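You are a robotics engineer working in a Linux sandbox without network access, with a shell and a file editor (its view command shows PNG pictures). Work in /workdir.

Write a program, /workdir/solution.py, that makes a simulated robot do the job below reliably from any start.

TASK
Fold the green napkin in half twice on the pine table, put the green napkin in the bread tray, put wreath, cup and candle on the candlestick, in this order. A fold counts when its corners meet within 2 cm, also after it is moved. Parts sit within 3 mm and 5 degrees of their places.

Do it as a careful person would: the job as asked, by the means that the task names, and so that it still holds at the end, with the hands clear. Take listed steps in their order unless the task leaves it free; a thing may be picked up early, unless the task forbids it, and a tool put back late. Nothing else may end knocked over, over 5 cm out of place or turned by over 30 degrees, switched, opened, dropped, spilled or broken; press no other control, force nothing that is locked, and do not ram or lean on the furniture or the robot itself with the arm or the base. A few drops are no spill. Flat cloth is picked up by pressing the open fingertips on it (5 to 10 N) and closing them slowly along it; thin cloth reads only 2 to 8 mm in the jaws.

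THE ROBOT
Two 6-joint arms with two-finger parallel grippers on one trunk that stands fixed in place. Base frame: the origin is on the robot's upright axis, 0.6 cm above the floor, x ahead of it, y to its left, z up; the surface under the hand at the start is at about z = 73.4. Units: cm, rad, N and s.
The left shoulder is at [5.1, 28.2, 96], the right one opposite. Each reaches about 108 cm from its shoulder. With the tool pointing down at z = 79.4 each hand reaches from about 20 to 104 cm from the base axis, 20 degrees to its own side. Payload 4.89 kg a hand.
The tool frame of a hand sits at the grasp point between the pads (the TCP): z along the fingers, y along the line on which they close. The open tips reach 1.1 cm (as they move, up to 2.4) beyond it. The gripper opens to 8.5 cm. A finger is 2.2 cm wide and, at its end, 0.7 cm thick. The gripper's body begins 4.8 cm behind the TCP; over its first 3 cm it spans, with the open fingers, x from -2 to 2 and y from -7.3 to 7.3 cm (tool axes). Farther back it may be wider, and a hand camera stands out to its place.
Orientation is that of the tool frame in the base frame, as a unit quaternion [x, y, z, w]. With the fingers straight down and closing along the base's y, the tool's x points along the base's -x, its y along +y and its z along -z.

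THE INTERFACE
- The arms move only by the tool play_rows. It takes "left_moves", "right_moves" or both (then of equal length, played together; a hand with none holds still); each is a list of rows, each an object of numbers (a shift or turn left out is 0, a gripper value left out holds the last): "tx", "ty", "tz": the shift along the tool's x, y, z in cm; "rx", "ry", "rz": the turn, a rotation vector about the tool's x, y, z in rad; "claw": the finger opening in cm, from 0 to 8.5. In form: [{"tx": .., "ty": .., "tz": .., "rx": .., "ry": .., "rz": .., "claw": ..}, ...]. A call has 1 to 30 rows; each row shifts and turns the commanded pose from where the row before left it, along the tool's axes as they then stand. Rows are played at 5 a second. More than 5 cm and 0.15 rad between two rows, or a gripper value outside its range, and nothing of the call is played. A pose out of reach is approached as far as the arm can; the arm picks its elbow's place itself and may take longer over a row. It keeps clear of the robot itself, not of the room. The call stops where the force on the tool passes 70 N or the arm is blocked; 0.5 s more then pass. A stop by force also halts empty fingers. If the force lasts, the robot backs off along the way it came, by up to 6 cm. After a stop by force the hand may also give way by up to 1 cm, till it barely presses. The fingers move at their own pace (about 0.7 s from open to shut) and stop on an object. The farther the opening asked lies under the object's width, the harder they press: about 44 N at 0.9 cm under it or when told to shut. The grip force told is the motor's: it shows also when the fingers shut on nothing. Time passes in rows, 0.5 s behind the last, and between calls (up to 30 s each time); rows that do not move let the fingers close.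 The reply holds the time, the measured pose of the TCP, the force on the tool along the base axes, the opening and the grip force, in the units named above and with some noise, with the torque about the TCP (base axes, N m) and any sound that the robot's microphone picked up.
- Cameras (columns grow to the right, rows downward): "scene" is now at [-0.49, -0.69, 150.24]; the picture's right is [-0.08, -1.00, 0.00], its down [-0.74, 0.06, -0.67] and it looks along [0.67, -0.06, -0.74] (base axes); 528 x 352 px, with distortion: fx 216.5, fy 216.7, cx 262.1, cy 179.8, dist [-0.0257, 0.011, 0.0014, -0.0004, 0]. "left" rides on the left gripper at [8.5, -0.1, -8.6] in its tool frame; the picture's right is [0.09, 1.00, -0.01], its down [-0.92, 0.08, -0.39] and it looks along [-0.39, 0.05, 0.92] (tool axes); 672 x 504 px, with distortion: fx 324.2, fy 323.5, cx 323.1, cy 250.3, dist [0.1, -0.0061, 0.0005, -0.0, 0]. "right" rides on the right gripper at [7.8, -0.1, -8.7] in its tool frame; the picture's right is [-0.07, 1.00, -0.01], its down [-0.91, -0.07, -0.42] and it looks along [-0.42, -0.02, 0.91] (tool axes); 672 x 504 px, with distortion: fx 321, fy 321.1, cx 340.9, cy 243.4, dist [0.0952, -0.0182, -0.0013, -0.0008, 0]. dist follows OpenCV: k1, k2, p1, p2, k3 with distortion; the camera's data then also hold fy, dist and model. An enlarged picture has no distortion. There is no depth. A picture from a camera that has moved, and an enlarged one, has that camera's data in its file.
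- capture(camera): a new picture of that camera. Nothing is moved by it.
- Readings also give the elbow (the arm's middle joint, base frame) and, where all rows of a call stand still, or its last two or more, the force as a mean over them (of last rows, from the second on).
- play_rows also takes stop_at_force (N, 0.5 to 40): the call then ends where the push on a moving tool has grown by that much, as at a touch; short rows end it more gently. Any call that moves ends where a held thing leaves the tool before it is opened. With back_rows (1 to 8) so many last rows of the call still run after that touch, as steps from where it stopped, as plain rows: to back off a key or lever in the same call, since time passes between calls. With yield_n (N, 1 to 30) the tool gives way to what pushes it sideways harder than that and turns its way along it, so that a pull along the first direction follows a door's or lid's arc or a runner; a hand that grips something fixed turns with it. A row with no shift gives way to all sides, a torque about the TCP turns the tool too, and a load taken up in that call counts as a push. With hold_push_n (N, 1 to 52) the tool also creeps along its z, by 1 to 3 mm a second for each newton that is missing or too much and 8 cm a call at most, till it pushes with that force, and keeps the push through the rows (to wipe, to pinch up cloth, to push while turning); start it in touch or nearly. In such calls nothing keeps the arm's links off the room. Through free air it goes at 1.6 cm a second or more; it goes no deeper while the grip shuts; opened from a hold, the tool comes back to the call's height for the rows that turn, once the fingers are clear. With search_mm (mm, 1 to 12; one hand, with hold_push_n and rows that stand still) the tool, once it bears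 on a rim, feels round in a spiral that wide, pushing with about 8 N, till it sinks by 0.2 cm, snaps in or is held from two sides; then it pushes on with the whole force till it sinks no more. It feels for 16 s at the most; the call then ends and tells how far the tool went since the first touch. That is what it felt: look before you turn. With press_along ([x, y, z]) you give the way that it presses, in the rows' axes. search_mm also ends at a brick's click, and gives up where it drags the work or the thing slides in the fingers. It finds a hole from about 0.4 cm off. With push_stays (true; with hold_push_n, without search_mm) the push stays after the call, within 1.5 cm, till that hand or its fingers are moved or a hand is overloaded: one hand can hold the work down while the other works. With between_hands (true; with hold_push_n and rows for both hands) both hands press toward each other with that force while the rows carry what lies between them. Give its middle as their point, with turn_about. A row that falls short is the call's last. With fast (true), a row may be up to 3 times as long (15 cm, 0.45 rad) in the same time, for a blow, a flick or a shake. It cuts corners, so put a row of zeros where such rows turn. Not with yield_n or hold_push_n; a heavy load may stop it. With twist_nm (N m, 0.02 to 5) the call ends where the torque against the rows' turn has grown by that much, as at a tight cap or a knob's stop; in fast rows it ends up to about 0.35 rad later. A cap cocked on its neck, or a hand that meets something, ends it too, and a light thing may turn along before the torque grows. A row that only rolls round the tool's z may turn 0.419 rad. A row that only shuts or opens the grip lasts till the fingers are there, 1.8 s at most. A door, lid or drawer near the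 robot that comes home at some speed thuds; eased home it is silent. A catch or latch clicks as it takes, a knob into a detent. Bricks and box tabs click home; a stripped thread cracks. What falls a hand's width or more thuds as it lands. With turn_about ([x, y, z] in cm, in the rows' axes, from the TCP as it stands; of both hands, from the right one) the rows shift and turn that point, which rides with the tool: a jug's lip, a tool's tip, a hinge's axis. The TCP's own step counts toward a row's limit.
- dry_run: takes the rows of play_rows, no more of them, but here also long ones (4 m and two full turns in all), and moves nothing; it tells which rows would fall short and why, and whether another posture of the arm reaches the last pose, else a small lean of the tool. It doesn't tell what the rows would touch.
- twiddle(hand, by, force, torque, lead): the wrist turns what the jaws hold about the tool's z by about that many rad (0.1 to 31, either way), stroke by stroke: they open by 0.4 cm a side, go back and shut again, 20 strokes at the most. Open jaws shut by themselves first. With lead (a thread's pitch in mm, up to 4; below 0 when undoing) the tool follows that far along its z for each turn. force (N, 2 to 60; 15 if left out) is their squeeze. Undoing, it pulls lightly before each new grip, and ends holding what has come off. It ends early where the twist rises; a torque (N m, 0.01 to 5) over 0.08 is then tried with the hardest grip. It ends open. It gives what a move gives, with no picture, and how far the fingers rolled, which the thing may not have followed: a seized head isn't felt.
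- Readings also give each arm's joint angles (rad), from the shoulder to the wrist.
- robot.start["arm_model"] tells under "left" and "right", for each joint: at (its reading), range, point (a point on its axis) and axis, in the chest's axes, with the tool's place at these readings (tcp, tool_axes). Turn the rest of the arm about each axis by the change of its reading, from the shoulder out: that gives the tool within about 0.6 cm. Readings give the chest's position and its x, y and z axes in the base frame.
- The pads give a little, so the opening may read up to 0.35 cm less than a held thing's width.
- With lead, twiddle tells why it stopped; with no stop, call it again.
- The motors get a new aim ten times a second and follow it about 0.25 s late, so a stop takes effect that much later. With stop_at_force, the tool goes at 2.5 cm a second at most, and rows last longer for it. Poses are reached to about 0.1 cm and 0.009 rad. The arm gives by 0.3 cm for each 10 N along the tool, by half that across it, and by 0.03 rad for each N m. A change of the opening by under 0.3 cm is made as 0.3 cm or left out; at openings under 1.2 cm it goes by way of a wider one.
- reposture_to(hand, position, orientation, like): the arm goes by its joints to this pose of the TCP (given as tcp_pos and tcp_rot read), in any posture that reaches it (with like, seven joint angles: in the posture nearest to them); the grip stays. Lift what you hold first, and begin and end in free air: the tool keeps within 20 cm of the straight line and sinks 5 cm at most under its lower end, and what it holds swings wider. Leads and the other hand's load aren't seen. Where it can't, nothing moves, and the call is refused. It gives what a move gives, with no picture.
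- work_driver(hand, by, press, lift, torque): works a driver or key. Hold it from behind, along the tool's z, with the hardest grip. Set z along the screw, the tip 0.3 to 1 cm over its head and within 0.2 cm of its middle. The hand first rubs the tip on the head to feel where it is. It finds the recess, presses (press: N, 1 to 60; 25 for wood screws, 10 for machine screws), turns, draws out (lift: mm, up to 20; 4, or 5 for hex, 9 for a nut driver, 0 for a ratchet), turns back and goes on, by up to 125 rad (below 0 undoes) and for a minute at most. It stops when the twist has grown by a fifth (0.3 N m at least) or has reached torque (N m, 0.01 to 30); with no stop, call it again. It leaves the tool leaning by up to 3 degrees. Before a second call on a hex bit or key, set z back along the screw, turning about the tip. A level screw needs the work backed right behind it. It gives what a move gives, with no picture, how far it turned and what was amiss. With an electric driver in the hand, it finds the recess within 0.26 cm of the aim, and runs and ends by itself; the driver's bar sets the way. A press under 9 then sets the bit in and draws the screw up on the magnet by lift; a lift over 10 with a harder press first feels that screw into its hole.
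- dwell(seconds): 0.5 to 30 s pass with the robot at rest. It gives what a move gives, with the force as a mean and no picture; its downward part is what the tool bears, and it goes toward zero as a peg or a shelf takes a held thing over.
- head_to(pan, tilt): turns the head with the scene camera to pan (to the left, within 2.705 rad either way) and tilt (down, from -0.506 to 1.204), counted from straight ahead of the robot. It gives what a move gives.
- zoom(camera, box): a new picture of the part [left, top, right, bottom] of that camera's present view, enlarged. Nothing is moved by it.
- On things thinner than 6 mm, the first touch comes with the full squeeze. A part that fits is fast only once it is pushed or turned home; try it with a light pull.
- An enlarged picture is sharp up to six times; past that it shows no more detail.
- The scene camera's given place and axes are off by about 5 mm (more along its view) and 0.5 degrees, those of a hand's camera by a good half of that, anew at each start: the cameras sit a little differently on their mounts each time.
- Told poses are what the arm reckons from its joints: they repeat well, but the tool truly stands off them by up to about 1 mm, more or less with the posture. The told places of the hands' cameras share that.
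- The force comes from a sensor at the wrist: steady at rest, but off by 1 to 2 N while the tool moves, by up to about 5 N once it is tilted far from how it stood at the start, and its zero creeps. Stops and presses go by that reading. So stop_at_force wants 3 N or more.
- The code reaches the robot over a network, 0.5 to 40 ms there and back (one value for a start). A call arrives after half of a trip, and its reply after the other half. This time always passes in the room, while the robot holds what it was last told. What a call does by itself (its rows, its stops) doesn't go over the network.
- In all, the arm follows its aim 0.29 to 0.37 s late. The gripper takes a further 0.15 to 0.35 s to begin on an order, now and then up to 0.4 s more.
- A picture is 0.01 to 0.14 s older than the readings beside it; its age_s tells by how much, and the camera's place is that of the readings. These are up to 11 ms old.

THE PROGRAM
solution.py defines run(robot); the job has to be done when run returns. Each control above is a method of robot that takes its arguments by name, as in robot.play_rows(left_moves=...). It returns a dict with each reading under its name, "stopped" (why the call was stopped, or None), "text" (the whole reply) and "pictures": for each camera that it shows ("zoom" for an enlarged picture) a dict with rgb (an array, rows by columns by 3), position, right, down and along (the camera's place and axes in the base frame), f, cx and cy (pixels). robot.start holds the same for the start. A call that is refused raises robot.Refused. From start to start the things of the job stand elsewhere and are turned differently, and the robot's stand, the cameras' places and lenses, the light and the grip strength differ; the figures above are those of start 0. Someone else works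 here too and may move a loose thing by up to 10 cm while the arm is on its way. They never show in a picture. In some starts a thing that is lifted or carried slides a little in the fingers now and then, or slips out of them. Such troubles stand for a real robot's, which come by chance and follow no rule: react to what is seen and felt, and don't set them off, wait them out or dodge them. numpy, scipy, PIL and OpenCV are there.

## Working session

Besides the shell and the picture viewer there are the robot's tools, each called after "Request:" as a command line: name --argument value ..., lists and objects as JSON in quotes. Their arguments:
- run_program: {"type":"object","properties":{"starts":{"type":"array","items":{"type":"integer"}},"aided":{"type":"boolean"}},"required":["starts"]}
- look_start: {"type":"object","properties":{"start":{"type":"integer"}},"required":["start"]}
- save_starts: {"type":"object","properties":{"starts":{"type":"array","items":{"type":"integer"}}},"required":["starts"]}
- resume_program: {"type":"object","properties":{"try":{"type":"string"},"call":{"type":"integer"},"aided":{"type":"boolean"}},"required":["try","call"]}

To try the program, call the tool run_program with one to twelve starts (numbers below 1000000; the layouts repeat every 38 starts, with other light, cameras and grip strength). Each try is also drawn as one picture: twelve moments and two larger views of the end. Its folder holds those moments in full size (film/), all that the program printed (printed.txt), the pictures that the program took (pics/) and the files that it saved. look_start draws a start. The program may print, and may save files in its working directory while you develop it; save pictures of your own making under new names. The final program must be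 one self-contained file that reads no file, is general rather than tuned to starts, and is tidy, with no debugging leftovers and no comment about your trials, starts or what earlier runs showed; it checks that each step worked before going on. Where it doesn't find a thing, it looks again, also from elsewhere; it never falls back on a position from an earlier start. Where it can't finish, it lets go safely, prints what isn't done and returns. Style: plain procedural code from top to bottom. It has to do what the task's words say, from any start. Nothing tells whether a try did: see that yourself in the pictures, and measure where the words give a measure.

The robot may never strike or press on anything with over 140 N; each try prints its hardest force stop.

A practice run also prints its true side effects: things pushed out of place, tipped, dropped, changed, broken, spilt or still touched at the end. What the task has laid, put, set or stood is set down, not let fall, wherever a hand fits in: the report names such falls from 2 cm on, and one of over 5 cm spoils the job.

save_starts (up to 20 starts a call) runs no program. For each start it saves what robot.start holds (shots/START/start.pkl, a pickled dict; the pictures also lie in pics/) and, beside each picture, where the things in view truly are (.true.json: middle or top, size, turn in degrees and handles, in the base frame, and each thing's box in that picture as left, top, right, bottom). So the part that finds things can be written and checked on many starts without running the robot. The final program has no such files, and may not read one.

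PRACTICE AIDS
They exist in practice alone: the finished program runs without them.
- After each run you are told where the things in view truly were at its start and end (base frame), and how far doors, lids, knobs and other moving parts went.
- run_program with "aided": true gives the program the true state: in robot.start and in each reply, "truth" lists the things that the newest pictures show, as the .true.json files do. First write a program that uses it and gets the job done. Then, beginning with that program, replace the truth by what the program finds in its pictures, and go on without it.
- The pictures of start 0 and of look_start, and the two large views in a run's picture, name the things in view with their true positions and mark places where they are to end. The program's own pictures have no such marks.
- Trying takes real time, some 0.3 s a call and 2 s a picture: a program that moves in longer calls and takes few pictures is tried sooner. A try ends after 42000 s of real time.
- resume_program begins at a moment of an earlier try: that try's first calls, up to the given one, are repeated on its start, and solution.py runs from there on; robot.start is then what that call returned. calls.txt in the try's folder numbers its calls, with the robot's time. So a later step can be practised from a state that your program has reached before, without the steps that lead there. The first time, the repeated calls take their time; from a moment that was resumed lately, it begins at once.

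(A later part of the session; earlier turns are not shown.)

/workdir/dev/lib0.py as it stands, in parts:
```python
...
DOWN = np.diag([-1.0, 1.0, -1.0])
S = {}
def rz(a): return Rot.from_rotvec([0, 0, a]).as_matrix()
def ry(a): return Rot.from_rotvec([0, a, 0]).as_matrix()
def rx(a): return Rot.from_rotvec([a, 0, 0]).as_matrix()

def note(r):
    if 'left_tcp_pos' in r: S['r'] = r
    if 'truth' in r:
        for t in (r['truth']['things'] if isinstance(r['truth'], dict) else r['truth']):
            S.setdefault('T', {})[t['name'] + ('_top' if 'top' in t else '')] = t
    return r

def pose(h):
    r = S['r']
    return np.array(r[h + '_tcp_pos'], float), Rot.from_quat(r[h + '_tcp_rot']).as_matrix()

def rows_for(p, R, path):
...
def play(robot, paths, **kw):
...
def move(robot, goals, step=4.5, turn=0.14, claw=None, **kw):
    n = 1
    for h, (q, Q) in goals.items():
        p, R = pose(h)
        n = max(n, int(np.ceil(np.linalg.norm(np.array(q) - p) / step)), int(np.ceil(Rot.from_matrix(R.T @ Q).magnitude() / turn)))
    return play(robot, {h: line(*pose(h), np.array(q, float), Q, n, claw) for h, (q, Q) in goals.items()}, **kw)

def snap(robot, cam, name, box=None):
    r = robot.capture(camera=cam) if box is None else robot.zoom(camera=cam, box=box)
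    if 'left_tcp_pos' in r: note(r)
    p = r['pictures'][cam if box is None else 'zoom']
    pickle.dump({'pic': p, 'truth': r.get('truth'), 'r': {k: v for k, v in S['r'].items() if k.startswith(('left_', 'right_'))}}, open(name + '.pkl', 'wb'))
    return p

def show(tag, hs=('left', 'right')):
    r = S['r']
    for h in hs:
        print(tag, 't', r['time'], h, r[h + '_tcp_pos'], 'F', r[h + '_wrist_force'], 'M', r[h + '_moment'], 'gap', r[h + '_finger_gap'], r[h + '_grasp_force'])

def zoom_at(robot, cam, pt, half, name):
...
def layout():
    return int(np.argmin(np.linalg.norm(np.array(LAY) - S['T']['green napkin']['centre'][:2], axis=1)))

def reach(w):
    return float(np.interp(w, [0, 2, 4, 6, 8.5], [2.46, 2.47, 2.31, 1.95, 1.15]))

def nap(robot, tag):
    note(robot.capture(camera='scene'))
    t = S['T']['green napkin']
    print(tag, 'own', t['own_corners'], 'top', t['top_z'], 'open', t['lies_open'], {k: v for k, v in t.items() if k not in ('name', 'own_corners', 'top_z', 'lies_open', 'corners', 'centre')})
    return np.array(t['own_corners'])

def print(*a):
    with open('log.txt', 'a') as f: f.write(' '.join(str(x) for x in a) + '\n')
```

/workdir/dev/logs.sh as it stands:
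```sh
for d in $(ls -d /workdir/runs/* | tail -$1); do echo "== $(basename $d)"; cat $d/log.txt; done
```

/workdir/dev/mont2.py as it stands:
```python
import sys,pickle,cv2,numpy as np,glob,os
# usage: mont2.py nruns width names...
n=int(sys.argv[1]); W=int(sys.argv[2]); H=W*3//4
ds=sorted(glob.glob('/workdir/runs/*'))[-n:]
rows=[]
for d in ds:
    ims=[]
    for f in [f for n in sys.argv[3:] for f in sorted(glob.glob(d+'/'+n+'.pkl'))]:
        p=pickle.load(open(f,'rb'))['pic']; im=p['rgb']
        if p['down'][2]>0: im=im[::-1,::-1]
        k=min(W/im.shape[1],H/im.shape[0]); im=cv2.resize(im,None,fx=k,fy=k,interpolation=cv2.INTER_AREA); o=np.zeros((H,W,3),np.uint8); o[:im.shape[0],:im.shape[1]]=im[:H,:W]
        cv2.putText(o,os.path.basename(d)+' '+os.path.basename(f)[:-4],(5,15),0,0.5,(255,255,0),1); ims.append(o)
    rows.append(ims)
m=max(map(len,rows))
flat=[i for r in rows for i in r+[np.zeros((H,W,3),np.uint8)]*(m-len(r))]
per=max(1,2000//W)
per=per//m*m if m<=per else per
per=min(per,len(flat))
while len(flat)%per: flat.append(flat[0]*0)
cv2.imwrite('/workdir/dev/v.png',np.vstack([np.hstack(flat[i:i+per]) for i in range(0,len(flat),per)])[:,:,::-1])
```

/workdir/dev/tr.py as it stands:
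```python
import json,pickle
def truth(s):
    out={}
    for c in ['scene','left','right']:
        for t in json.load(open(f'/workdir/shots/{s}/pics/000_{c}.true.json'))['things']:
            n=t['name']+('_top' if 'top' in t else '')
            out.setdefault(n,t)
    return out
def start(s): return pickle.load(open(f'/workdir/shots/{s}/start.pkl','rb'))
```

View /workdir/dev/v.png

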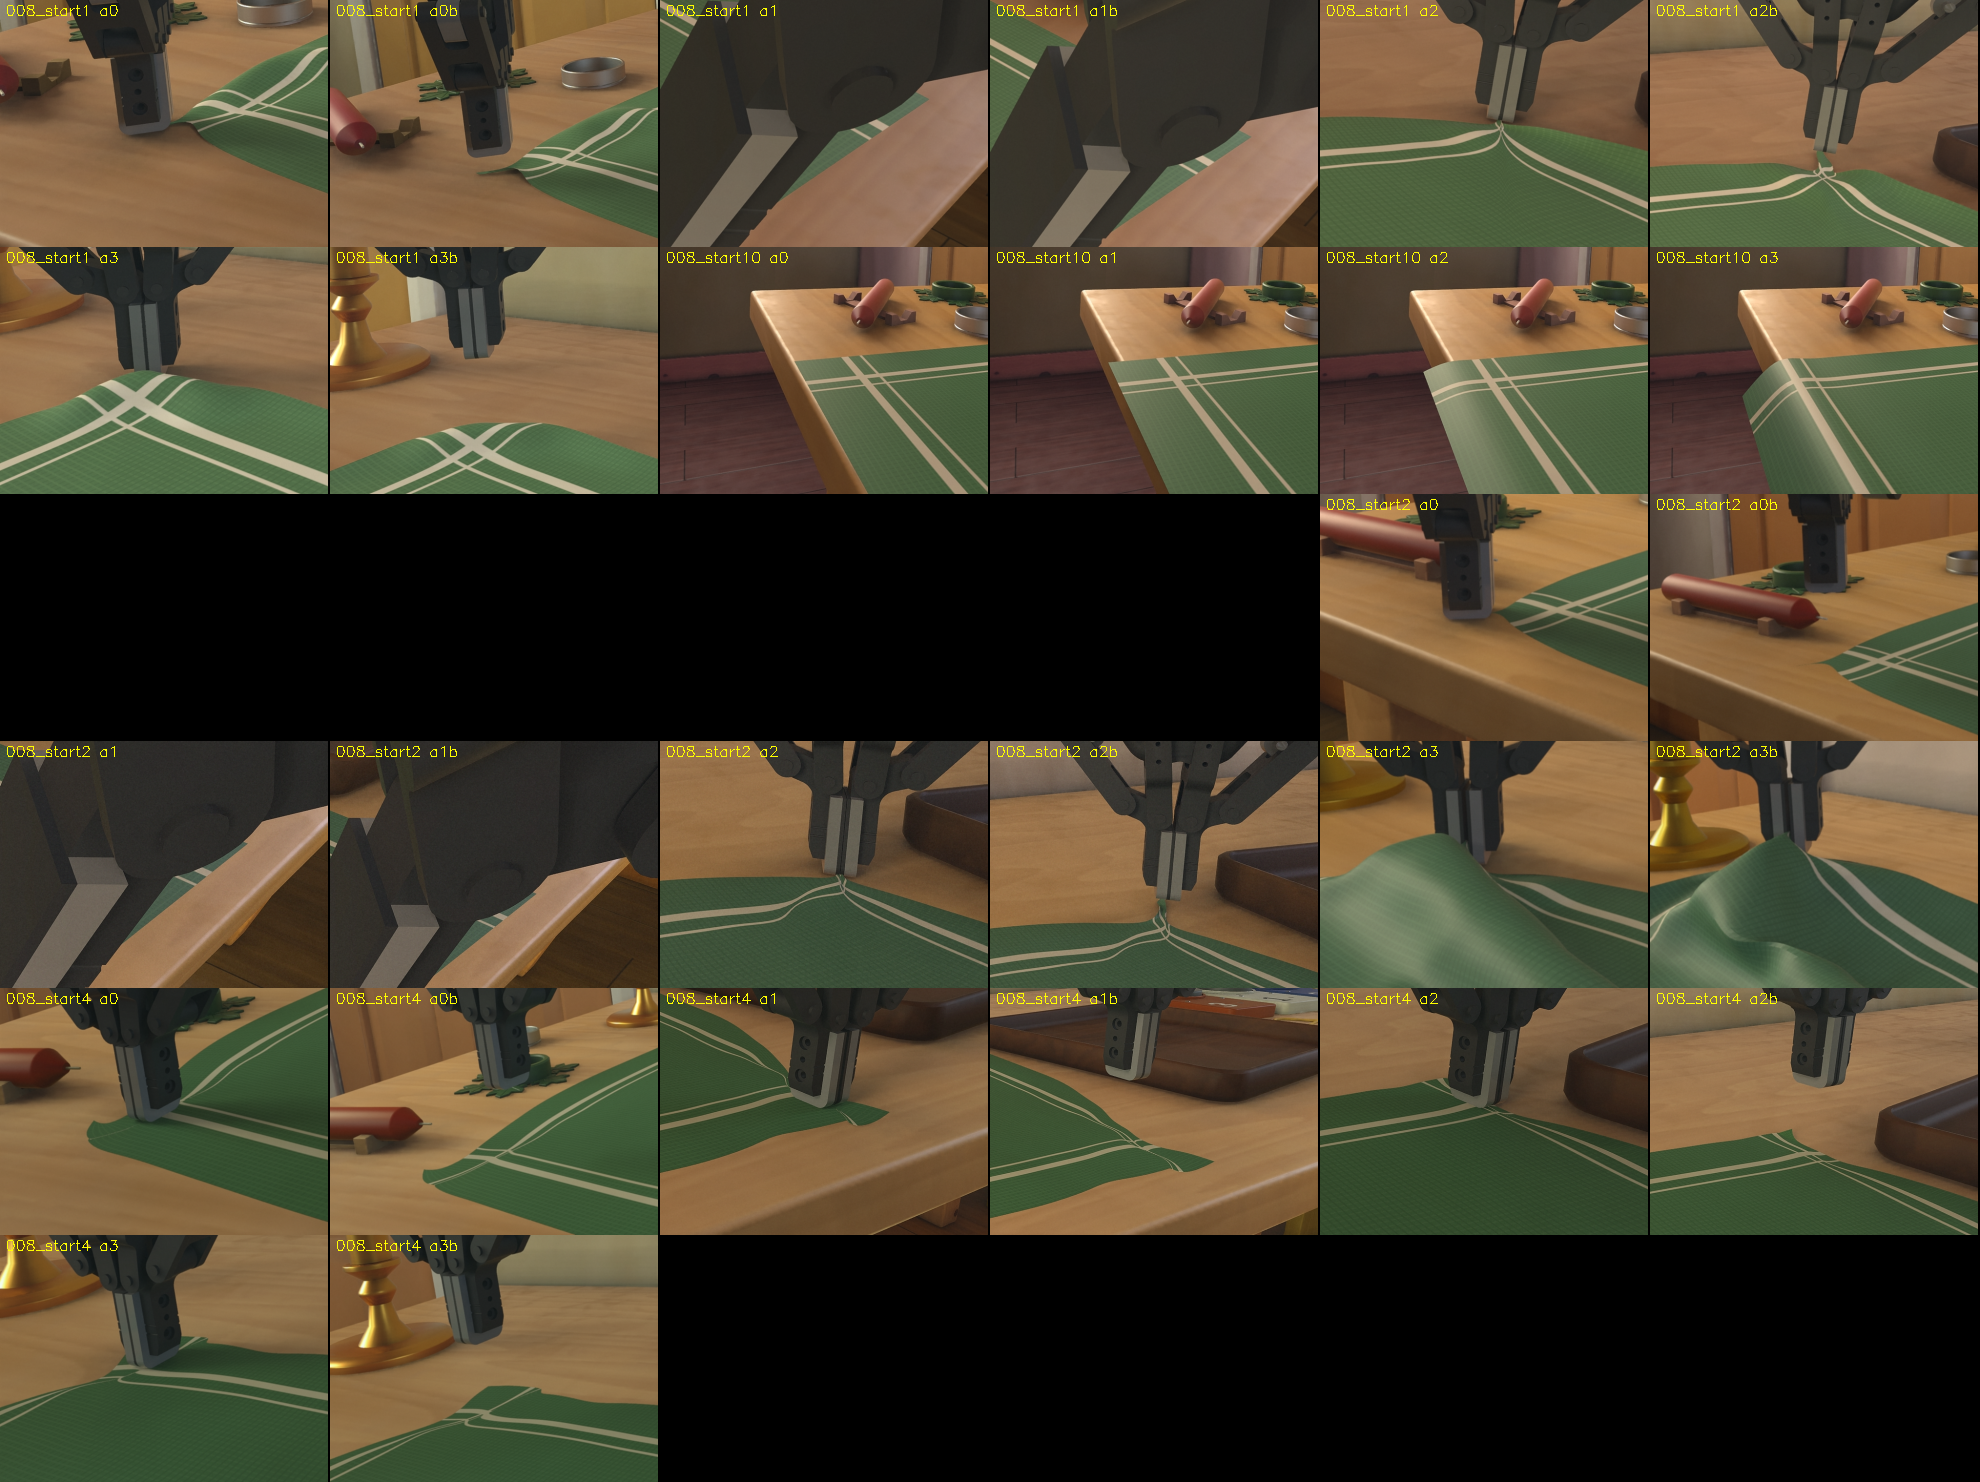

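```bash
cd /workdir/dev; cat >> lib0.py <<'E'

def unit(v):
    v = np.array(v, float); return v / np.linalg.norm(v)

def tipgoal(pt, R, w=0):
    return np.array(pt, float) - R[:, 2] * reach(w), R
E
cat > e7.py <<'E'

def run(robot):
    note(robot.start)
    T = S['T']
    z0 = T['pine table_top']['top'][2]
    L = layout()
    if L == 19:
        edge = T['pine table_top']['top'][0] - 34
        C = nap(robot, 'edge %.1f' % edge)
        ga, gb = C[0] + [7, -3, 0], C[1] + [7, 3, 0]; ga[2] = gb[2] = z0
        move(robot, {'left': (ga + [0, 0, 8], DOWN), 'right': (gb + [0, 0, 8], DOWN)}, claw=2)
        move(robot, {'left': (ga + [0, 0, 2.45], DOWN), 'right': (gb + [0, 0, 2.45], DOWN)}, step=1)
        note(robot.play_rows(left_moves=[{'tx': float(C[0][0] - edge + 2.7) / 8}] * 8, right_moves=[{'tx': float(C[1][0] - edge + 2.7) / 8}] * 8, hold_push_n=4))
        move(robot, {'left': (pose('left')[0] + [0, 0, 6], DOWN), 'right': (pose('right')[0] + [0, 0, 6], DOWN)})
        C = nap(robot, 'dragged')
        Y = {'left': C[0][1] - 1.6, 'right': C[1][1] + 1.6}
        Y2 = {'left': C[3][1] - 1.6, 'right': C[2][1] + 1.6}
        R0 = {'left': rz(-np.pi / 2) @ DOWN, 'right': rz(np.pi / 2) @ DOWN}
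        def at(x, z, th, w=0, f=0): return {h: tipgoal([edge + x, Y[h] + (Y2[h] - Y[h]) * f, z0 + z], ry(-th) @ R0[h], w) for h in Y}
        th = 0.8
        move(robot, at(-4, 6, th), claw=5); show('pre')
        move(robot, at(-3, 0, th), step=2)
        move(robot, at(0.3, 0.2, th), step=1); show('in')
        zoom_at(robot, 'left', [edge, Y['left'], z0], 5, 'a0')
        play(robot, {h: [(*at(0.3, 0.2 + 0.2 * k, th)[h], None) for k in range(1, 6)] for h in Y})
        zoom_at(robot, 'left', [edge, Y['left'], z0], 5, 'a1')
        play(robot, {h: [(*at(0.3 - 0.2 * k, 1.2 - 0.15 * k, th)[h], 5 - k) for k in (1, 2, 3, 5)] + [(*at(-0.7, 0.45, th)[h], 0)] * 3 for h in Y}); show('closed')
        zoom_at(robot, 'left', [edge, Y['left'], z0], 5, 'a2')
        nap(robot, 'closed')
        def arc(a): return at(17 - 17.7 * np.cos(a), 0.5 + 14 * np.sin(a) + 1.5 * a / np.pi, th * max(0, 1 - a / 2), f=a / np.pi)
        play(robot, {h: [(*arc(a)[h], None) for a in np.linspace(0, 2, 16)[1:]] for h in Y}); show('mid')
        nap(robot, 'mid'); snap(robot, 'left', 'a3'); zoom_at(robot, 'scene', [edge + 18, C[:, 1].mean(), z0], 25, 'a4')
        play(robot, {h: [(*arc(a)[h], None) for a in np.linspace(2, np.pi, 12)[1:]] for h in Y}); show('end')
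        nap(robot, 'end'); snap(robot, 'left', 'a5')
        note(robot.play_rows(left_moves=[{'claw': 5}, {}], right_moves=[{'claw': 5}, {}]))
        nap(robot, 'open')
        move(robot, at(38, 12, 0, f=1), step=2)
        C = nap(robot, 'up')
        move(robot, {'left': ([edge + 22, Y['left'] + 12, z0 + 14], rz(-1.3) @ ry(-0.9) @ DOWN)}, claw=8.5)
        zoom_at(robot, 'left', [edge + 27, Y['left'], z0], 11, 'a6')
        zoom_at(robot, 'scene', [edge + 18, C[:, 1].mean(), z0], 25, 'a7')
        ga, gb = C[3] + [-9, -8, 0], C[2] + [-9, 8, 0]; ga[2] = gb[2] = z0
        move(robot, {'left': (ga + [0, 0, 12], DOWN), 'right': (gb + [0, 0, 12], DOWN)}, claw=2)
        move(robot, {'left': (ga + [0, 0, 2.6], DOWN), 'right': (gb + [0, 0, 2.6], DOWN)}, step=1)
        note(robot.play_rows(left_moves=[{'tx': 1}] * 10, right_moves=[{'tx': 1}] * 10, hold_push_n=4)); show('drag')
        move(robot, {'left': (pose('left')[0] + [0, 0, 16], DOWN), 'right': (pose('right')[0] + [0, 0, 16], DOWN)})
        nap(robot, 'dragged')
        zoom_at(robot, 'scene', [edge + 18, C[:, 1].mean(), z0], 25, 'a8')
        return
    V = [(0.3, 0.5, 0), (1.0, 0.5, 0), (0.5, 0.25, 0.05), (1.5, 1.0, 0.05)]
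    for k, (push, slope, th) in enumerate(V):
        C = nap(robot, 'k')
        g = C[0] + (C[1] - C[0]) * (0.04 + 0.2 * k); g[2] = z0
        R = ry(-th) @ rz(-np.pi / 2) @ DOWN
        move(robot, {'left': tipgoal(g + [-2, 0, 6], R), 'right': (g + [-5, -22, 13], rz(1.2) @ ry(-1.0) @ DOWN)})
        move(robot, {'left': tipgoal(g + [-2, 0, 0.6], R)}, claw=0)
        R = rz(-np.pi / 2) @ DOWN if th == 0 else R
        move(robot, {'left': tipgoal(g + [-2, 0, -0.6], R)}, step=0.15, stop_at_force=4)
        p = pose('left')[0]
        move(robot, {'left': (p + [1.3 + push, 0, -0.03], R)}, step=0.3); show('push', ['left'])
        out = []
        for j in range(3):
            move(robot, {'left': (pose('left')[0] + [0.3 / slope, 0, 0.3], R)}, step=0.3)
            note(robot.capture(camera='scene')); out.append(round(T['green napkin']['top_z'] - z0, 1))
        print(push, slope, th, out)
        zoom_at(robot, 'right', g, 5, 'a%d' % k)
        move(robot, {'left': (pose('left')[0] + [-1, 0, 5], R)})
E
cat lib0.py e7.py > ../solution.py
```

```text
(no output)
```

Request:
run_program --starts '[19,0]' --aided true

```text
start 19: the program crashed; ended at 12 s after 12 calls; force stops 0; side effects: none; picture: runs/009_start19/film.png
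truly, at the start (base frame, cm): green napkin middle [71.9, -10.3, 73.3], its own corners [[50.6, 8.3, 73.3], [53.4, -31.6, 73.3], [93.3, -28.8, 73.3], [90.5, 11.1, 73.3]], 100% lying open; pine table top [83.1, -60.3, 73.2], turned -180.0 degrees; bread tray top [64.4, -49.1, 73.9], turned -88.0 degrees; brass candlestick middle [93.3, 25.7, 78.1], turned -135.0 degrees; leaf wreath middle [72.6, 26.0, 74.0], turned -111.0 degrees; drip cup middle [73.5, 15.5, 74.0], turned -85.0 degrees; red candle middle [54.1, 23.1, 74.6], turned 71.0 degrees; candle rest middle [54.8, 24.2, 73.8], turned -60.0 degrees; bread tray middle [64.4, -49.1, 74.6], turned -88.0 degrees
truly, at the end (base frame, cm): green napkin middle [66.2, -11.3, 73.3], its own corners [[46.6, 8.8, 73.1], [46.2, -31.0, 72.9], [85.8, -31.7, 73.3], [86.5, 8.3, 73.3]], 100% lying open; bread tray top [64.4, -49.1, 73.9], turned -88.0 degrees; brass candlestick middle [93.3, 25.7, 78.1], turned -135.0 degrees; leaf wreath middle [72.6, 26.0, 74.0], turned -111.0 degrees; drip cup middle [73.5, 15.5, 74.0], turned -85.0 degrees; red candle middle [54.1, 23.1, 74.6], turned 71.0 degrees; candle rest middle [54.8, 24.2, 73.8], turned -60.0 degrees; bread tray middle [64.4, -49.1, 74.6], turned -88.0 degrees
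Traceback (most recent call last):
  File "solution.py", line 120, in run
    play(robot, {h: [(*at(0.3, 0.2 + 0.2 * k, th)[h], None) for k in range(1, 6)] for h in Y})
    ~~~~^^^^^^^^^^^^^^^^^^^^^^^^^^^^^^^^^^^^^^^^^^^^^^^^^^^^^^^^^^^^^^^^^^^^^^^^^^^^^^^^^^^^^^
  File "solution.py", line 37, in play
    r = note(robot.play_rows(**{h + '_moves': v[i:i + 30] for h, v in rows.items()}, **kw))
             ~~~~~~~~~~~~~~~^^^^^^^^^^^^^^^^^^^^^^^^^^^^^^^^^^^^^^^^^^^^^^^^^^^^^^^^^^^^^^
Refused: row 1 steps farther than a row can; nothing moved

start 0: the program ran to its end; ended at 48 s after 56 calls; force stops 0; side effects: none; picture: runs/009_start0/film.png
truly, at the start (base frame, cm): green napkin middle [70.9, -5.0, 73.5], its own corners [[51.1, 15.1, 73.5], [50.8, -24.9, 73.5], [90.8, -25.2, 73.5], [91.1, 14.8, 73.5]], 100% lying open; pine table top [77.3, -55.2, 73.4], turned 177.0 degrees; bread tray top [60.7, -39.4, 74.1], turned -92.0 degrees; brass candlestick middle [91.0, 24.1, 78.3], turned -118.0 degrees; leaf wreath middle [70.6, 32.0, 74.2], turned -85.0 degrees; drip cup middle [74.2, 22.1, 74.2], turned -80.0 degrees; red candle middle [57.7, 27.0, 74.9], turned 93.0 degrees; candle rest middle [57.6, 27.4, 74.0], turned -82.0 degrees; bread tray middle [60.7, -39.4, 74.8], turned -92.0 degrees
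truly, at the end (base frame, cm): green napkin middle [71.0, -5.1, 73.5], its own corners [[51.1, 14.7, 73.5], [50.8, -24.6, 73.5], [90.8, -25.2, 73.5], [91.1, 14.8, 73.5]], 100% lying open; pine table top [77.3, -55.2, 73.4], turned 177.0 degrees; brass candlestick middle [91.0, 24.1, 78.3], turned -118.0 degrees; leaf wreath middle [70.6, 32.0, 74.2], turned -85.0 degrees; drip cup middle [74.2, 22.1, 74.2], turned -80.0 degrees; red candle middle [57.7, 27.0, 74.9], turned 93.0 degrees; bread tray middle [60.7, -39.4, 74.8], turned -92.0 degrees; candle rest middle [57.6, 27.4, 74.0], turned -82.0 degrees
```

```bash
cd /workdir/dev; sh logs.sh 2 | sed 's/M \[[^]]*\]//' | grep -v -E '^(touch|press)'; python3 mont2.py 2 400 'a*'
```

```text
== 009_start0
k own [[51.1, 15.1, 73.5], [50.8, -24.9, 73.5], [90.8, -25.2, 73.5], [91.1, 14.8, 73.5]] top 73.5 open 1.0 {}
push t 7.8 left [50.64, 13.51, 75.87] F [-2.6, -0.7, 3.9]  gap 0.0 32.2
0.3 0.5 0 [0.1, 0.1, 0.1]
k own [[51.1, 15.1, 73.5], [50.8, -24.9, 73.5], [90.8, -25.2, 73.5], [91.1, 14.8, 73.5]] top 73.5 open 1.0 {}
push t 18.8 left [51.36, 5.52, 75.89] F [-0.7, -0.4, -0.5]  gap 0.0 32.6
1.0 0.5 0 [0.1, 0.1, 0.1]
k own [[51.1, 14.9, 73.5], [50.8, -24.8, 73.5], [90.8, -25.2, 73.5], [91.1, 14.8, 73.5]] top 73.5 open 1.0 {}
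push t 31.2 left [50.63, -2.63, 75.89] F [-2.3, -0.1, 2.9]  gap 0.0 31.9
0.5 0.25 0.05 [0.1, 0.1, 0.1]
k own [[51.1, 14.8, 73.5], [50.8, -24.8, 73.5], [90.8, -25.2, 73.5], [91.1, 14.8, 73.5]] top 73.5 open 1.0 {}
push t 44.0 left [51.57, -10.54, 75.87] F [-2.3, 0.5, 3.0]  gap 0.0 32.2
1.5 1.0 0.05 [0.1, 0.1, 0.1]
== 009_start19
edge 49.1 own [[50.6, 8.3, 73.3], [53.4, -31.6, 73.3], [93.3, -28.8, 73.3], [90.5, 11.1, 73.3]] top 73.3 open 1.0 {}
dragged own [[46.6, 8.8, 73.1], [46.2, -31.0, 72.9], [85.8, -31.7, 73.3], [86.5, 8.3, 73.3]] top 73.3 open 1.0 {}
pre t 10.3 left [43.29, 7.17, 80.96] F [2.3, -0.6, -0.2]  gap 5.04 0.0
pre t 10.3 right [44.01, -29.42, 80.96] F [0.8, 0.7, 2.5]  gap 5.0 0.0
in t 12.0 left [44.19, 7.21, 78.75] F [1.4, -0.8, -1.0]  gap 5.04 0.0
in t 12.0 right [44.15, -29.36, 80.13] F [0.8, 1.0, 2.6]  gap 5.0 0.0
```

View /workdir/dev/v.png

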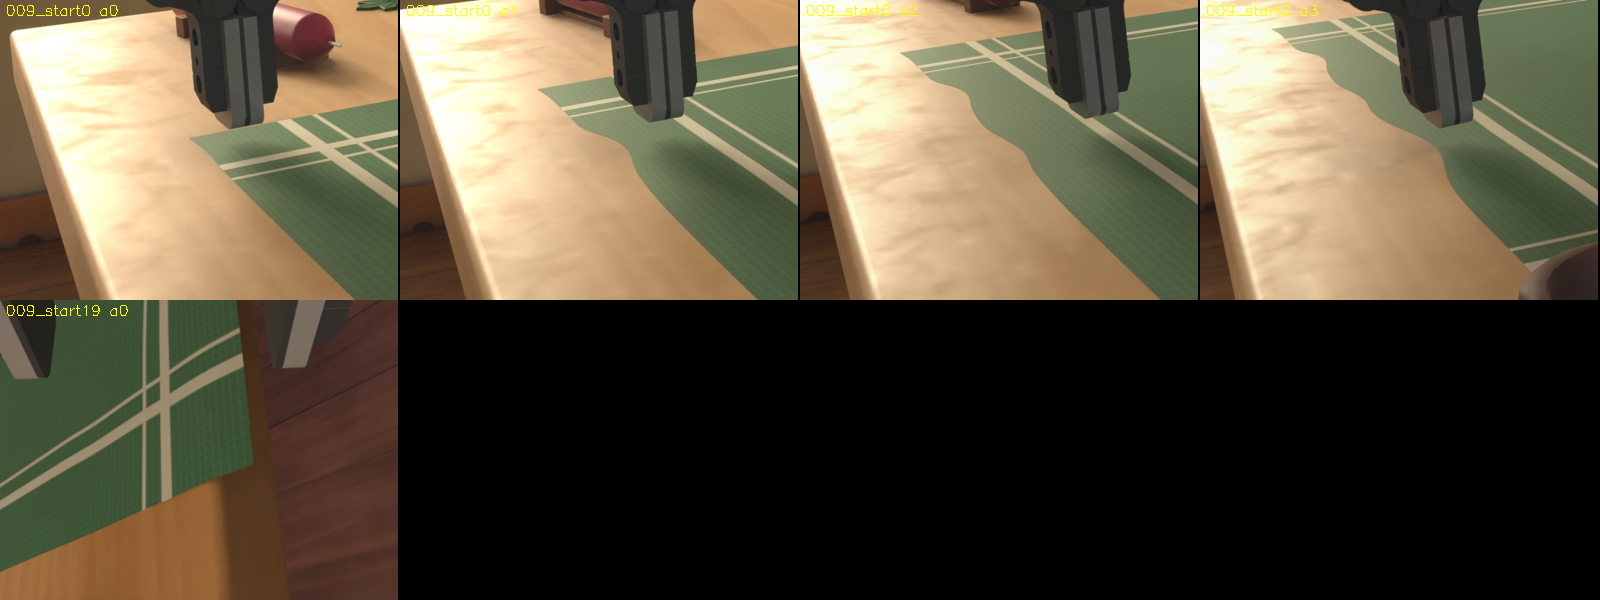

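```bash
cd /workdir/dev; cat > e8.py <<'E'

def run(robot):
    note(robot.start)
    z0 = 73.3
    import time
    for h, pt, R in [('right', [49, -29.4, z0], ry(-0.8) @ rz(np.pi / 2) @ DOWN), ('left', [49, 7, z0], ry(-0.8) @ rz(-np.pi / 2) @ DOWN),
                     ('left', [30, 26, z0], DOWN), ('left', [33, 18, z0], ry(-0.8) @ rz(-np.pi / 2) @ DOWN), ('left', [33, 0, z0], ry(-0.8) @ rz(-np.pi / 2) @ DOWN)]:
        t = time.time()
        r = robot.dry_run(**{h + '_moves': rows_for(*pose(h), [(*tipgoal(pt, R), None)])})
        print(h, pt, round(time.time() - t, 2), {k: v for k, v in r.items() if k not in ('truth',)})
    for pan, tilt in [(0, 1.2), (1.2, 1.1)]:
        r = robot.head_to(pan=pan, tilt=tilt); print(r['pictures'].keys())
        snap(robot, 'scene', 'a%d' % pan)
    move(robot, {'left': ([60, 10, 100], ry(0.9) @ DOWN)})
    snap(robot, 'left', 'a3')
E
cat lib0.py e8.py > ../solution.py
```

```text
(no output)
```

Request:
run_program --starts '[19]'

```text
start 19: the program ran to its end; ended at 5 s after 11 calls; force stops 0; side effects: none; picture: runs/010_start19/film.png
truly, at the start (base frame, cm): green napkin middle [71.9, -10.3, 73.3], its own corners [[50.6, 8.3, 73.3], [53.4, -31.6, 73.3], [93.3, -28.8, 73.3], [90.5, 11.1, 73.3]], 100% lying open; pine table top [83.1, -60.3, 73.2], turned -180.0 degrees; bread tray top [64.4, -49.1, 73.9], turned -88.0 degrees; brass candlestick middle [93.3, 25.7, 78.1], turned -135.0 degrees; leaf wreath middle [72.6, 26.0, 74.0], turned -111.0 degrees; drip cup middle [73.5, 15.5, 74.0], turned -85.0 degrees; red candle middle [54.1, 23.1, 74.6], turned 71.0 degrees; candle rest middle [54.8, 24.2, 73.8], turned -60.0 degrees; bread tray middle [64.4, -49.1, 74.6], turned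 -88.0 degrees
truly, at the end (base frame, cm): green napkin middle [71.9, -10.3, 73.3], its own corners [[50.6, 8.3, 73.3], [53.4, -31.6, 73.3], [93.3, -28.8, 73.3], [90.5, 11.1, 73.3]], 100% lying open; pine table top [83.1, -60.3, 73.2], turned -180.0 degrees; bread tray top [64.4, -49.1, 73.9], turned -88.0 degrees; brass candlestick middle [93.3, 25.7, 78.1], turned -135.0 degrees; leaf wreath middle [72.6, 26.0, 74.0], turned -111.0 degrees; drip cup middle [73.5, 15.5, 74.0], turned -85.0 degrees; red candle middle [54.1, 23.1, 74.6], turned 71.0 degrees; candle rest middle [54.8, 24.2, 73.8], turned -60.0 degrees; bread tray middle [64.4, -49.1, 74.6], turned -88.0 degrees
```

```bash
cd /workdir/dev; sh logs.sh 1; python3 mont2.py 1 660 'a*'
```

```text
== 010_start19
right [49, -29.4, 73.3] 0.11 {'stopped': None, 'text': 'every row is in reach', 'every row is in reach': '', 'pictures': {}}
left [49, 7, 73.3] 0.07 {'stopped': None, 'text': 'every row is in reach', 'every row is in reach': '', 'pictures': {}}
left [30, 26, 73.3] 0.06 {'stopped': None, 'text': 'every row is in reach', 'every row is in reach': '', 'pictures': {}}
left [33, 18, 73.3] 0.07 {'stopped': None, 'text': "left hand would fall short: row 1 (row 1: the arm would meet the robot's body; short by 2.7 cm and 0.14 rad; no clear posture reaches the last pose from here; it does with the tool turned by [0.0, 0.262, 0.0] rad about the base axes)", 'left hand would fall short': "row 1 (row 1: the arm would meet the robot's body; short by 2.7 cm and 0.14 rad; no clear posture reaches the last pose from here; it does with the tool turned by [0.0, 0.262, 0.0] rad about the base axes)", 'pictures': {}}
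left [33, 0, 73.3] 0.07 {'stopped': None, 'text': 'every row is in reach', 'every row is in reach': '', 'pictures': {}}
dict_keys([])
dict_keys([])
```

View /workdir/dev/v.png

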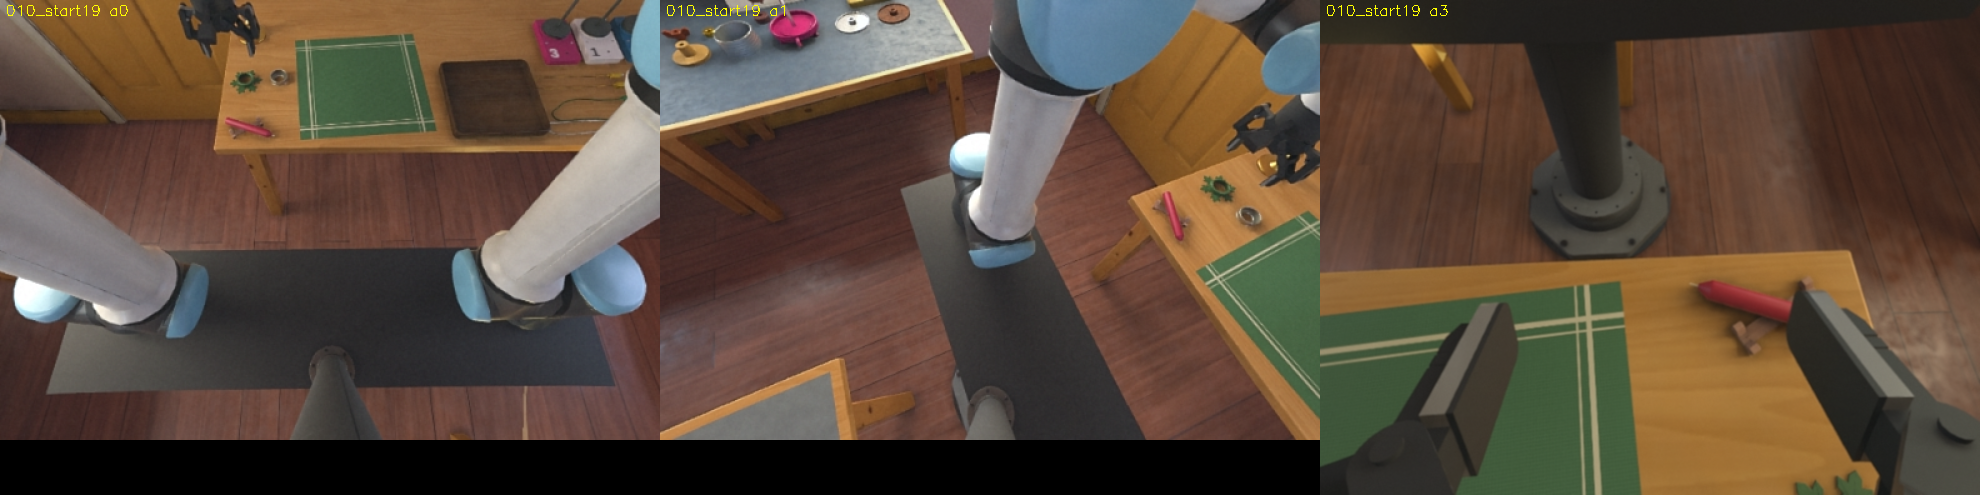

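```bash
cd /workdir/dev; cat > e9.py <<'E'

def run(robot):
    import re
    note(robot.start)
    z0 = 73.0
    h = 'left'
    move(robot, {'right': ([55, -45, 105], DOWN), 'left': ([55, 15, 95], DOWN)})
    why = set()
    for cam in (-1, 1):
      for th in (0, 0.5, 0.65, 0.8, 1.0):
        for sk in (-0.6, -0.3, 0, 0.3):
            out = []
            for y in (-10, 0, 5, 10, 15, 20, 25, 30, 35):
                R = ry(-th) @ rx(-sk) @ rz(cam * np.pi / 2) @ DOWN
                path = [(*tipgoal([x, y, z0], R), None) for x in range(53, 23, -1)]
                t = robot.dry_run(**{h + '_moves': rows_for(*pose(h), path)})['text']
                m = re.search(r'rows? (\d+)', t)
                k = re.search(r'\(row \d+: ([^;]*)', t)
                if k: why.add(k.group(1))
                out.append('%2d%s' % (55 - int(m.group(1)), 'b' if 'body' in t else 'o') if m else ' . ')
            print('cam', cam, 'th %.2f' % th, 'inward %4.1f' % sk, ' '.join(out))
    print(why)
    R = ry(-0.8) @ rz(np.pi / 2) @ DOWN
    move(robot, {'right': tipgoal([45.1, -29.4, 79.3], R)})
    print(robot.dry_run(right_moves=rows_for(*pose('right'), [(*tipgoal([46.1, -29.4, 73.3], R), None)]))['text'])
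    r = move(robot, {'right': tipgoal([46.1, -29.4, 73.3], R)}, step=2)
    print([l for l in r['text'].split('\n') if not l.startswith(('left_', 'chest'))])
E
cat lib0.py e9.py > ../solution.py
```

```text
(no output)
```

Request:
run_program --starts '[19]' --aided true

```text
start 19: the program ran to its end; ended at 11 s after 364 calls; force stops 0; side effects: none; picture: runs/011_start19/film.png
truly, at the start (base frame, cm): green napkin middle [71.9, -10.3, 73.3], its own corners [[50.6, 8.3, 73.3], [53.4, -31.6, 73.3], [93.3, -28.8, 73.3], [90.5, 11.1, 73.3]], 100% lying open; pine table top [83.1, -60.3, 73.2], turned -180.0 degrees; bread tray top [64.4, -49.1, 73.9], turned -88.0 degrees; brass candlestick middle [93.3, 25.7, 78.1], turned -135.0 degrees; leaf wreath middle [72.6, 26.0, 74.0], turned -111.0 degrees; drip cup middle [73.5, 15.5, 74.0], turned -85.0 degrees; red candle middle [54.1, 23.1, 74.6], turned 71.0 degrees; candle rest middle [54.8, 24.2, 73.8], turned -60.0 degrees; bread tray middle [64.4, -49.1, 74.6], turned -88.0 degrees
truly, at the end (base frame, cm): green napkin middle [71.9, -10.3, 73.3], its own corners [[50.6, 8.3, 73.3], [53.4, -31.6, 73.3], [93.3, -28.8, 73.3], [90.5, 11.1, 73.3]], 100% lying open; pine table top [83.1, -60.3, 73.2], turned -180.0 degrees; bread tray top [64.4, -49.1, 73.9], turned -88.0 degrees; brass candlestick middle [93.3, 25.7, 78.1], turned -135.0 degrees; leaf wreath middle [72.6, 26.0, 74.0], turned -111.0 degrees; drip cup middle [73.5, 15.5, 74.0], turned -85.0 degrees; red candle middle [54.1, 23.1, 74.6], turned 71.0 degrees; candle rest middle [54.8, 24.2, 73.8], turned -60.0 degrees; bread tray middle [64.4, -49.1, 74.6], turned -88.0 degrees
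```

```bash
cd /workdir/dev; sh logs.sh 1; python3 -c "
from tr import *
import numpy as np
o=[]
for s in range(38):
    T=truth(s); t=T['pine table_top']; a=np.radians(t['yaw']+180); n=np.array([np.cos(a),np.sin(a)]); e=np.array([-n[1],n[0]])
    c=np.array(T['green napkin']['centre'][:2]); p=np.array(t['top'][:2])-34*n
    m=p+e*((c-p)@e); A=m+18.4*e; B=m-18.4*e
    o.append('%d: A %.0f,%.0f B %.0f,%.0f in %.1f'%(s,*A,*B,(c-p)@n-20))
for i in range(0,38,3): print(' | '.join(o[i:i+3]))
"
```

```text
== 011_start19
cam -1 th 0.00 inward -0.6  .   .   .   .   .   .   .   .   . 
cam -1 th 0.00 inward -0.3  .   .   .   .   .   .   .  25b 30b
cam -1 th 0.00 inward  0.0  .   .   .   .   .   .  28b 31b 33b
cam -1 th 0.00 inward  0.3  .   .   .   .  27b 30b 32b 34b 34b
cam -1 th 0.50 inward -0.6 35o 27b 27b 27b 27b 27b 27b 27b 33b
cam -1 th 0.50 inward -0.3 31o 28b 28b 28b 28b 28b 31b 37b 40b
cam -1 th 0.50 inward  0.0 28b 28b 28b 28b 28b 34b 39b 43b 45b
cam -1 th 0.50 inward  0.3 28b 28b 28b 30b 36b 41b 43b 45b 46b
cam -1 th 0.65 inward -0.6 37o 28b 28b 28b 28b 28b 28b 28b 37b
cam -1 th 0.65 inward -0.3 34o 29b 29b 29b 29b 29b 34b 40b 45b
cam -1 th 0.65 inward  0.0 29b 29b 29b 29b 29b 38b 43b 47b 49b
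cam -1 th 0.65 inward  0.3 29b 29b 29b 34b 41b 45b 48b 49b 49b
cam -1 th 0.80 inward -0.6 39o 29b 29b 29b 29b 29b 29b 45b 45b
cam -1 th 0.80 inward -0.3 37o 30b 30b 30b 30b 30b 46b 46b 47b
cam -1 th 0.80 inward  0.0 30b 30b 43b 45b 46b 46b 46b 50b 52b
cam -1 th 0.80 inward  0.3 44b 45b 46b 46b 46b 48b 51b 52b 53b
cam -1 th 1.00 inward -0.6 39o 34b 34b 34b 47b 48b 48b 48b 47b
cam -1 th 1.00 inward -0.3 46b 49b 49b 49b 50b 50b 50b 49b 49o
cam -1 th 1.00 inward  0.0 48b 49b 49b 49b 50b 50b 50b 52b 54b
cam -1 th 1.00 inward  0.3 47b 47b 48b 48b 49b 50o 52b 54b 54b
cam 1 th 0.00 inward -0.6  .   .   .   .   .   .   .   .   . 
cam 1 th 0.00 inward -0.3  .   .   .   .   .   .   .  25b 30b
cam 1 th 0.00 inward  0.0  .   .   .   .   .   .  28b 31b 33b
cam 1 th 0.00 inward  0.3  .   .   .   .  27b 30b 32b 34b 34b
cam 1 th 0.50 inward -0.6 35o 27b 27b 27b 27b 27b 27b 27b 33b
cam 1 th 0.50 inward -0.3 31o 28b 28b 28b 28b 28b 31b 37b 40b
cam 1 th 0.50 inward  0.0 28b 28b 28b 28b 28b 34b 39b 43b 45b
cam 1 th 0.50 inward  0.3 28b 28b 28b 30b 36b 41b 43b 45b 46b
cam 1 th 0.65 inward -0.6 37o 32o 29o 28b 28b 28b 28b 28b 37b
cam 1 th 0.65 inward -0.3 34o 29b 29b 29b 29b 29b 34b 40b 45b
cam 1 th 0.65 inward  0.0 29b 29b 29b 29b 29b 38b 43b 47b 49b
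cam 1 th 0.65 inward  0.3 29b 29b 29b 34b 41b 45b 48b 49b 49b
cam 1 th 0.80 inward -0.6 42o 37o 35o 32o 30o 29b 29b 45b 45b
cam 1 th 0.80 inward -0.3 37o 30b 30b 30b 30b 30b 46b 46b 47b
cam 1 th 0.80 inward  0.0 30b 30b 43b 45b 46b 46b 46b 50b 52b
cam 1 th 0.80 inward  0.3 44b 45b 46b 46b 46b 48b 51b 52b 53b
cam 1 th 1.00 inward -0.6 49o 44o 41o 38o 47b 48b 48b 48b 47b
cam 1 th 1.00 inward -0.3 46b 49b 49b 49b 50b 50b 50b 49b 49o
cam 1 th 1.00 inward  0.0 48b 49b 49b 49b 50b 50b 50b 52b 54b
cam 1 th 1.00 inward  0.3 47b 47b 48b 48b 49b 50o 52b 54b 54b
{'the arm would meet the other arm', 'joint 4 at its end (1 is at the shoulder)', 'joint 6 at its end (1 is at the shoulder)', "the arm would meet the robot's body"}
right hand would fall short: row 1 (row 1: the arm would meet the robot's body; short by 8.4 cm and 0.192 rad; no clear posture reaches the last pose from here; it does with the tool turned by [0.0, -0.262, 0.0] rad about the base axes)
['time: 10.6', 'right_tcp_pos: [44.64, -31.09, 83.26]', 'right_tcp_rot: [-0.598, 0.717, -0.254, 0.252]', 'right_wrist_force: [0.9, 0.8, 2.0]', 'right_moment: [-0.08, 0.29, -0.07]', 'right_finger_gap: 8.52', 'right_grasp_force: 0.1', 'right_joint angles: [-0.044, 0.496, 0.0, 2.793, 4.019, 1.606, -1.445]', 'right_elbow: [26.2, -42.19, 133.4]', "right hand out of reach, approached as far as the arm can: row 1 (row 1: the arm would meet the robot's body; short by 1.3 cm and 0.035 rad)", "right joints allow a turn about the tool's z of: [4.363, -1.571]", 'head pan, tilt: [-0.26, 0.717]']
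0: A 47,15 B 45,-22 in 5.0 | 1: A 36,9 B 36,-27 in 5.2 | 2: A 35,12 B 35,-25 in 1.8
3: A 42,19 B 38,-18 in 3.6 | 4: A 36,17 B 38,-19 in 5.2 | 5: A 32,23 B 34,-14 in 0.4
6: A 37,10 B 40,-27 in 2.3 | 7: A 48,21 B 46,-16 in 2.0 | 8: A 32,16 B 31,-21 in 8.6
9: A 32,23 B 33,-14 in 7.3 | 10: A 37,19 B 37,-18 in 6.6 | 11: A 31,13 B 33,-24 in 5.2
12: A 42,27 B 41,-9 in 2.7 | 13: A 47,22 B 49,-15 in 9.2 | 14: A 41,24 B 41,-13 in 3.1
15: A 40,18 B 39,-19 in 5.9 | 16: A 41,13 B 38,-24 in 10.6 | 17: A 42,17 B 39,-20 in 2.1
18: A 39,18 B 37,-19 in 5.8 | 19: A 49,8 B 49,-29 in 2.8 | 20: A 32,25 B 33,-11 in 6.4
21: A 32,25 B 33,-12 in 0.8 | 22: A 44,16 B 40,-20 in 7.7 | 23: A 47,13 B 45,-23 in 4.0
24: A 29,19 B 32,-18 in 9.0 | 25: A 34,18 B 34,-18 in 7.3 | 26: A 46,32 B 50,-5 in 5.1
27: A 37,15 B 33,-21 in 6.6 | 28: A 44,24 B 42,-13 in 3.9 | 29: A 45,13 B 46,-24 in 7.6
30: A 30,25 B 32,-12 in -0.2 | 31: A 38,7 B 36,-29 in 5.5 | 32: A 35,14 B 34,-23 in 4.2
33: A 37,9 B 35,-28 in 2.5 | 34: A 47,20 B 48,-17 in 3.8 | 35: A 45,15 B 42,-22 in 4.6
36: A 46,23 B 44,-14 in 4.0 | 37: A 31,10 B 31,-27 in 12.0
```

```bash
cd /workdir/dev; cat > e10.py <<'E'

def run(robot):
    note(robot.start)
    T = S['T']
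    tb = T['pine table_top']; z0 = tb['top'][2]
    a0 = np.radians(tb['yaw'] + 180); F = rz(a0); O = np.array(tb['top']) - 34 * F[:, 0]; O = O - F[:, 1] * (O @ F[:, 1])
    W = lambda x, y, z: O + F @ [x, y, z]
    def napl(tag):
        note(robot.capture(camera='scene')); t = T['green napkin']
        C = (np.array(t['own_corners']) - O) @ F
        print(tag, C.round(1).tolist(), 'top %.1f' % (t['top_z'] - z0), t['lies_open'], 'gaps', S['r']['left_finger_gap'], S['r']['left_grasp_force'], S['r']['right_finger_gap'], S['r']['right_grasp_force']); return C
    H = ('left', 'right'); D = F @ DOWN
    def drag(pts, shifts, zc=0.05):
        move(robot, {h: tipgoal(W(*p, 6), D, 2) for h, p in zip(H, pts)}, claw=2)
        move(robot, {h: tipgoal(W(*p, zc), D, 2) for h, p in zip(H, pts)}, step=1)
        note(robot.play_rows(**{h + '_moves': [{}] + [{'tx': -float(s[0]) / 10, 'ty': float(s[1]) / 10}] * 10 for h, s in zip(H, shifts)}, hold_push_n=4))
        move(robot, {h: (pose(h)[0] + [0, 0, 8], D) for h in H})
    C = napl('start')
    drag([C[0][:2] + [7, -3], C[1][:2] + [7, 3]], [[-2.7 - C[0][0], 0], [-2.7 - C[1][0], 0]])
    C = napl('dragged')
    Y = {'left': C[0][1] - 2, 'right': C[1][1] + 2}
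    Y2 = {'left': C[3][1] - 2, 'right': C[2][1] + 2}
    sg = {'left': 1, 'right': -1}
    sk = {h: np.arcsin(np.clip((sg[h] * W(0, Y[h], 0)[1] - 14) / 26.6, 0, 0.6)) for h in H}
    print(sk)
    def at(x, z, th, w=0, f=0):
        out = {}
        for h in H:
            R = F @ ry(-th) @ rx(sg[h] * sk[h]) @ rz(-sg[h] * np.pi / 2) @ DOWN
            P = F @ ry(-th)
            out[h] = (W(x, Y[h] + (Y2[h] - Y[h]) * f, z) + P[:, 2] * 0.9 * np.sin(sk[h]) - R[:, 2] * reach(w) + P[:, 0] * w / 2, R)
        return out
    th = 0.65
    move(robot, at(-4, 6, th, 8), claw=8)
    move(robot, at(-4, -2.8, th, 8), step=2)
    move(robot, at(-0.5, -2.8, th, 8), step=1); show('in')
    zoom_at(robot, 'left', W(0, Y['left'], 0), 6, 'a0')
    move(robot, at(-0.5, 0.5, th, 8), step=0.7); napl('scooped')
    zoom_at(robot, 'left', W(0, Y['left'], 0), 6, 'a1')
    play(robot, {h: [(*at(-0.5 + 0.1 * k, 0.5, th, 8 - k)[h], 8 - k) for k in (1, 2, 3, 4, 5, 6, 8, 8, 8, 8)] for h in H}); show('closed')
    zoom_at(robot, 'left', W(0, Y['left'], 0), 6, 'a2')
    napl('closed')
    def arc(a): return at(17.4 - 17.1 * np.cos(a), 0.5 + 13 * np.sin(a) + 1.5 * a / np.pi, th * max(0, 1 - a / 2), f=a / np.pi)
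    play(robot, {h: [(*arc(a)[h], None) for a in np.linspace(0, 2, 16)[1:]] for h in H})
    napl('mid'); snap(robot, 'left', 'a3'); zoom_at(robot, 'scene', W(18, C[:, 1].mean(), 0), 25, 'a4')
    play(robot, {h: [(*arc(a)[h], None) for a in np.linspace(2, np.pi, 12)[1:]] for h in H})
    napl('end'); snap(robot, 'left', 'a5')
    note(robot.play_rows(left_moves=[{'claw': 5}, {}], right_moves=[{'claw': 5}, {}]))
    napl('open')
    move(robot, at(36, 12, 0, f=1), step=2)
    C = napl('up')
    move(robot, {'left': (W(22, Y['left'] + 12, 14), rz(-1.3) @ ry(-0.9) @ DOWN)}, claw=8.5)
    zoom_at(robot, 'left', W(27, Y['left'], 0), 11, 'a6')
    zoom_at(robot, 'scene', W(18, C[:, 1].mean(), 0), 25, 'a7')
    move(robot, {'left': (W(22, Y['left'], 20), D)})
    drag([C[3][:2] + [-12, -8], C[2][:2] + [-12, 8]], [[-10, 0], [-10, 0]], 0.2)
    napl('dragged')
    zoom_at(robot, 'scene', W(18, C[:, 1].mean(), 0), 25, 'a8')
E
cat lib0.py e10.py > ../solution.py
```

```text
(no output)
```

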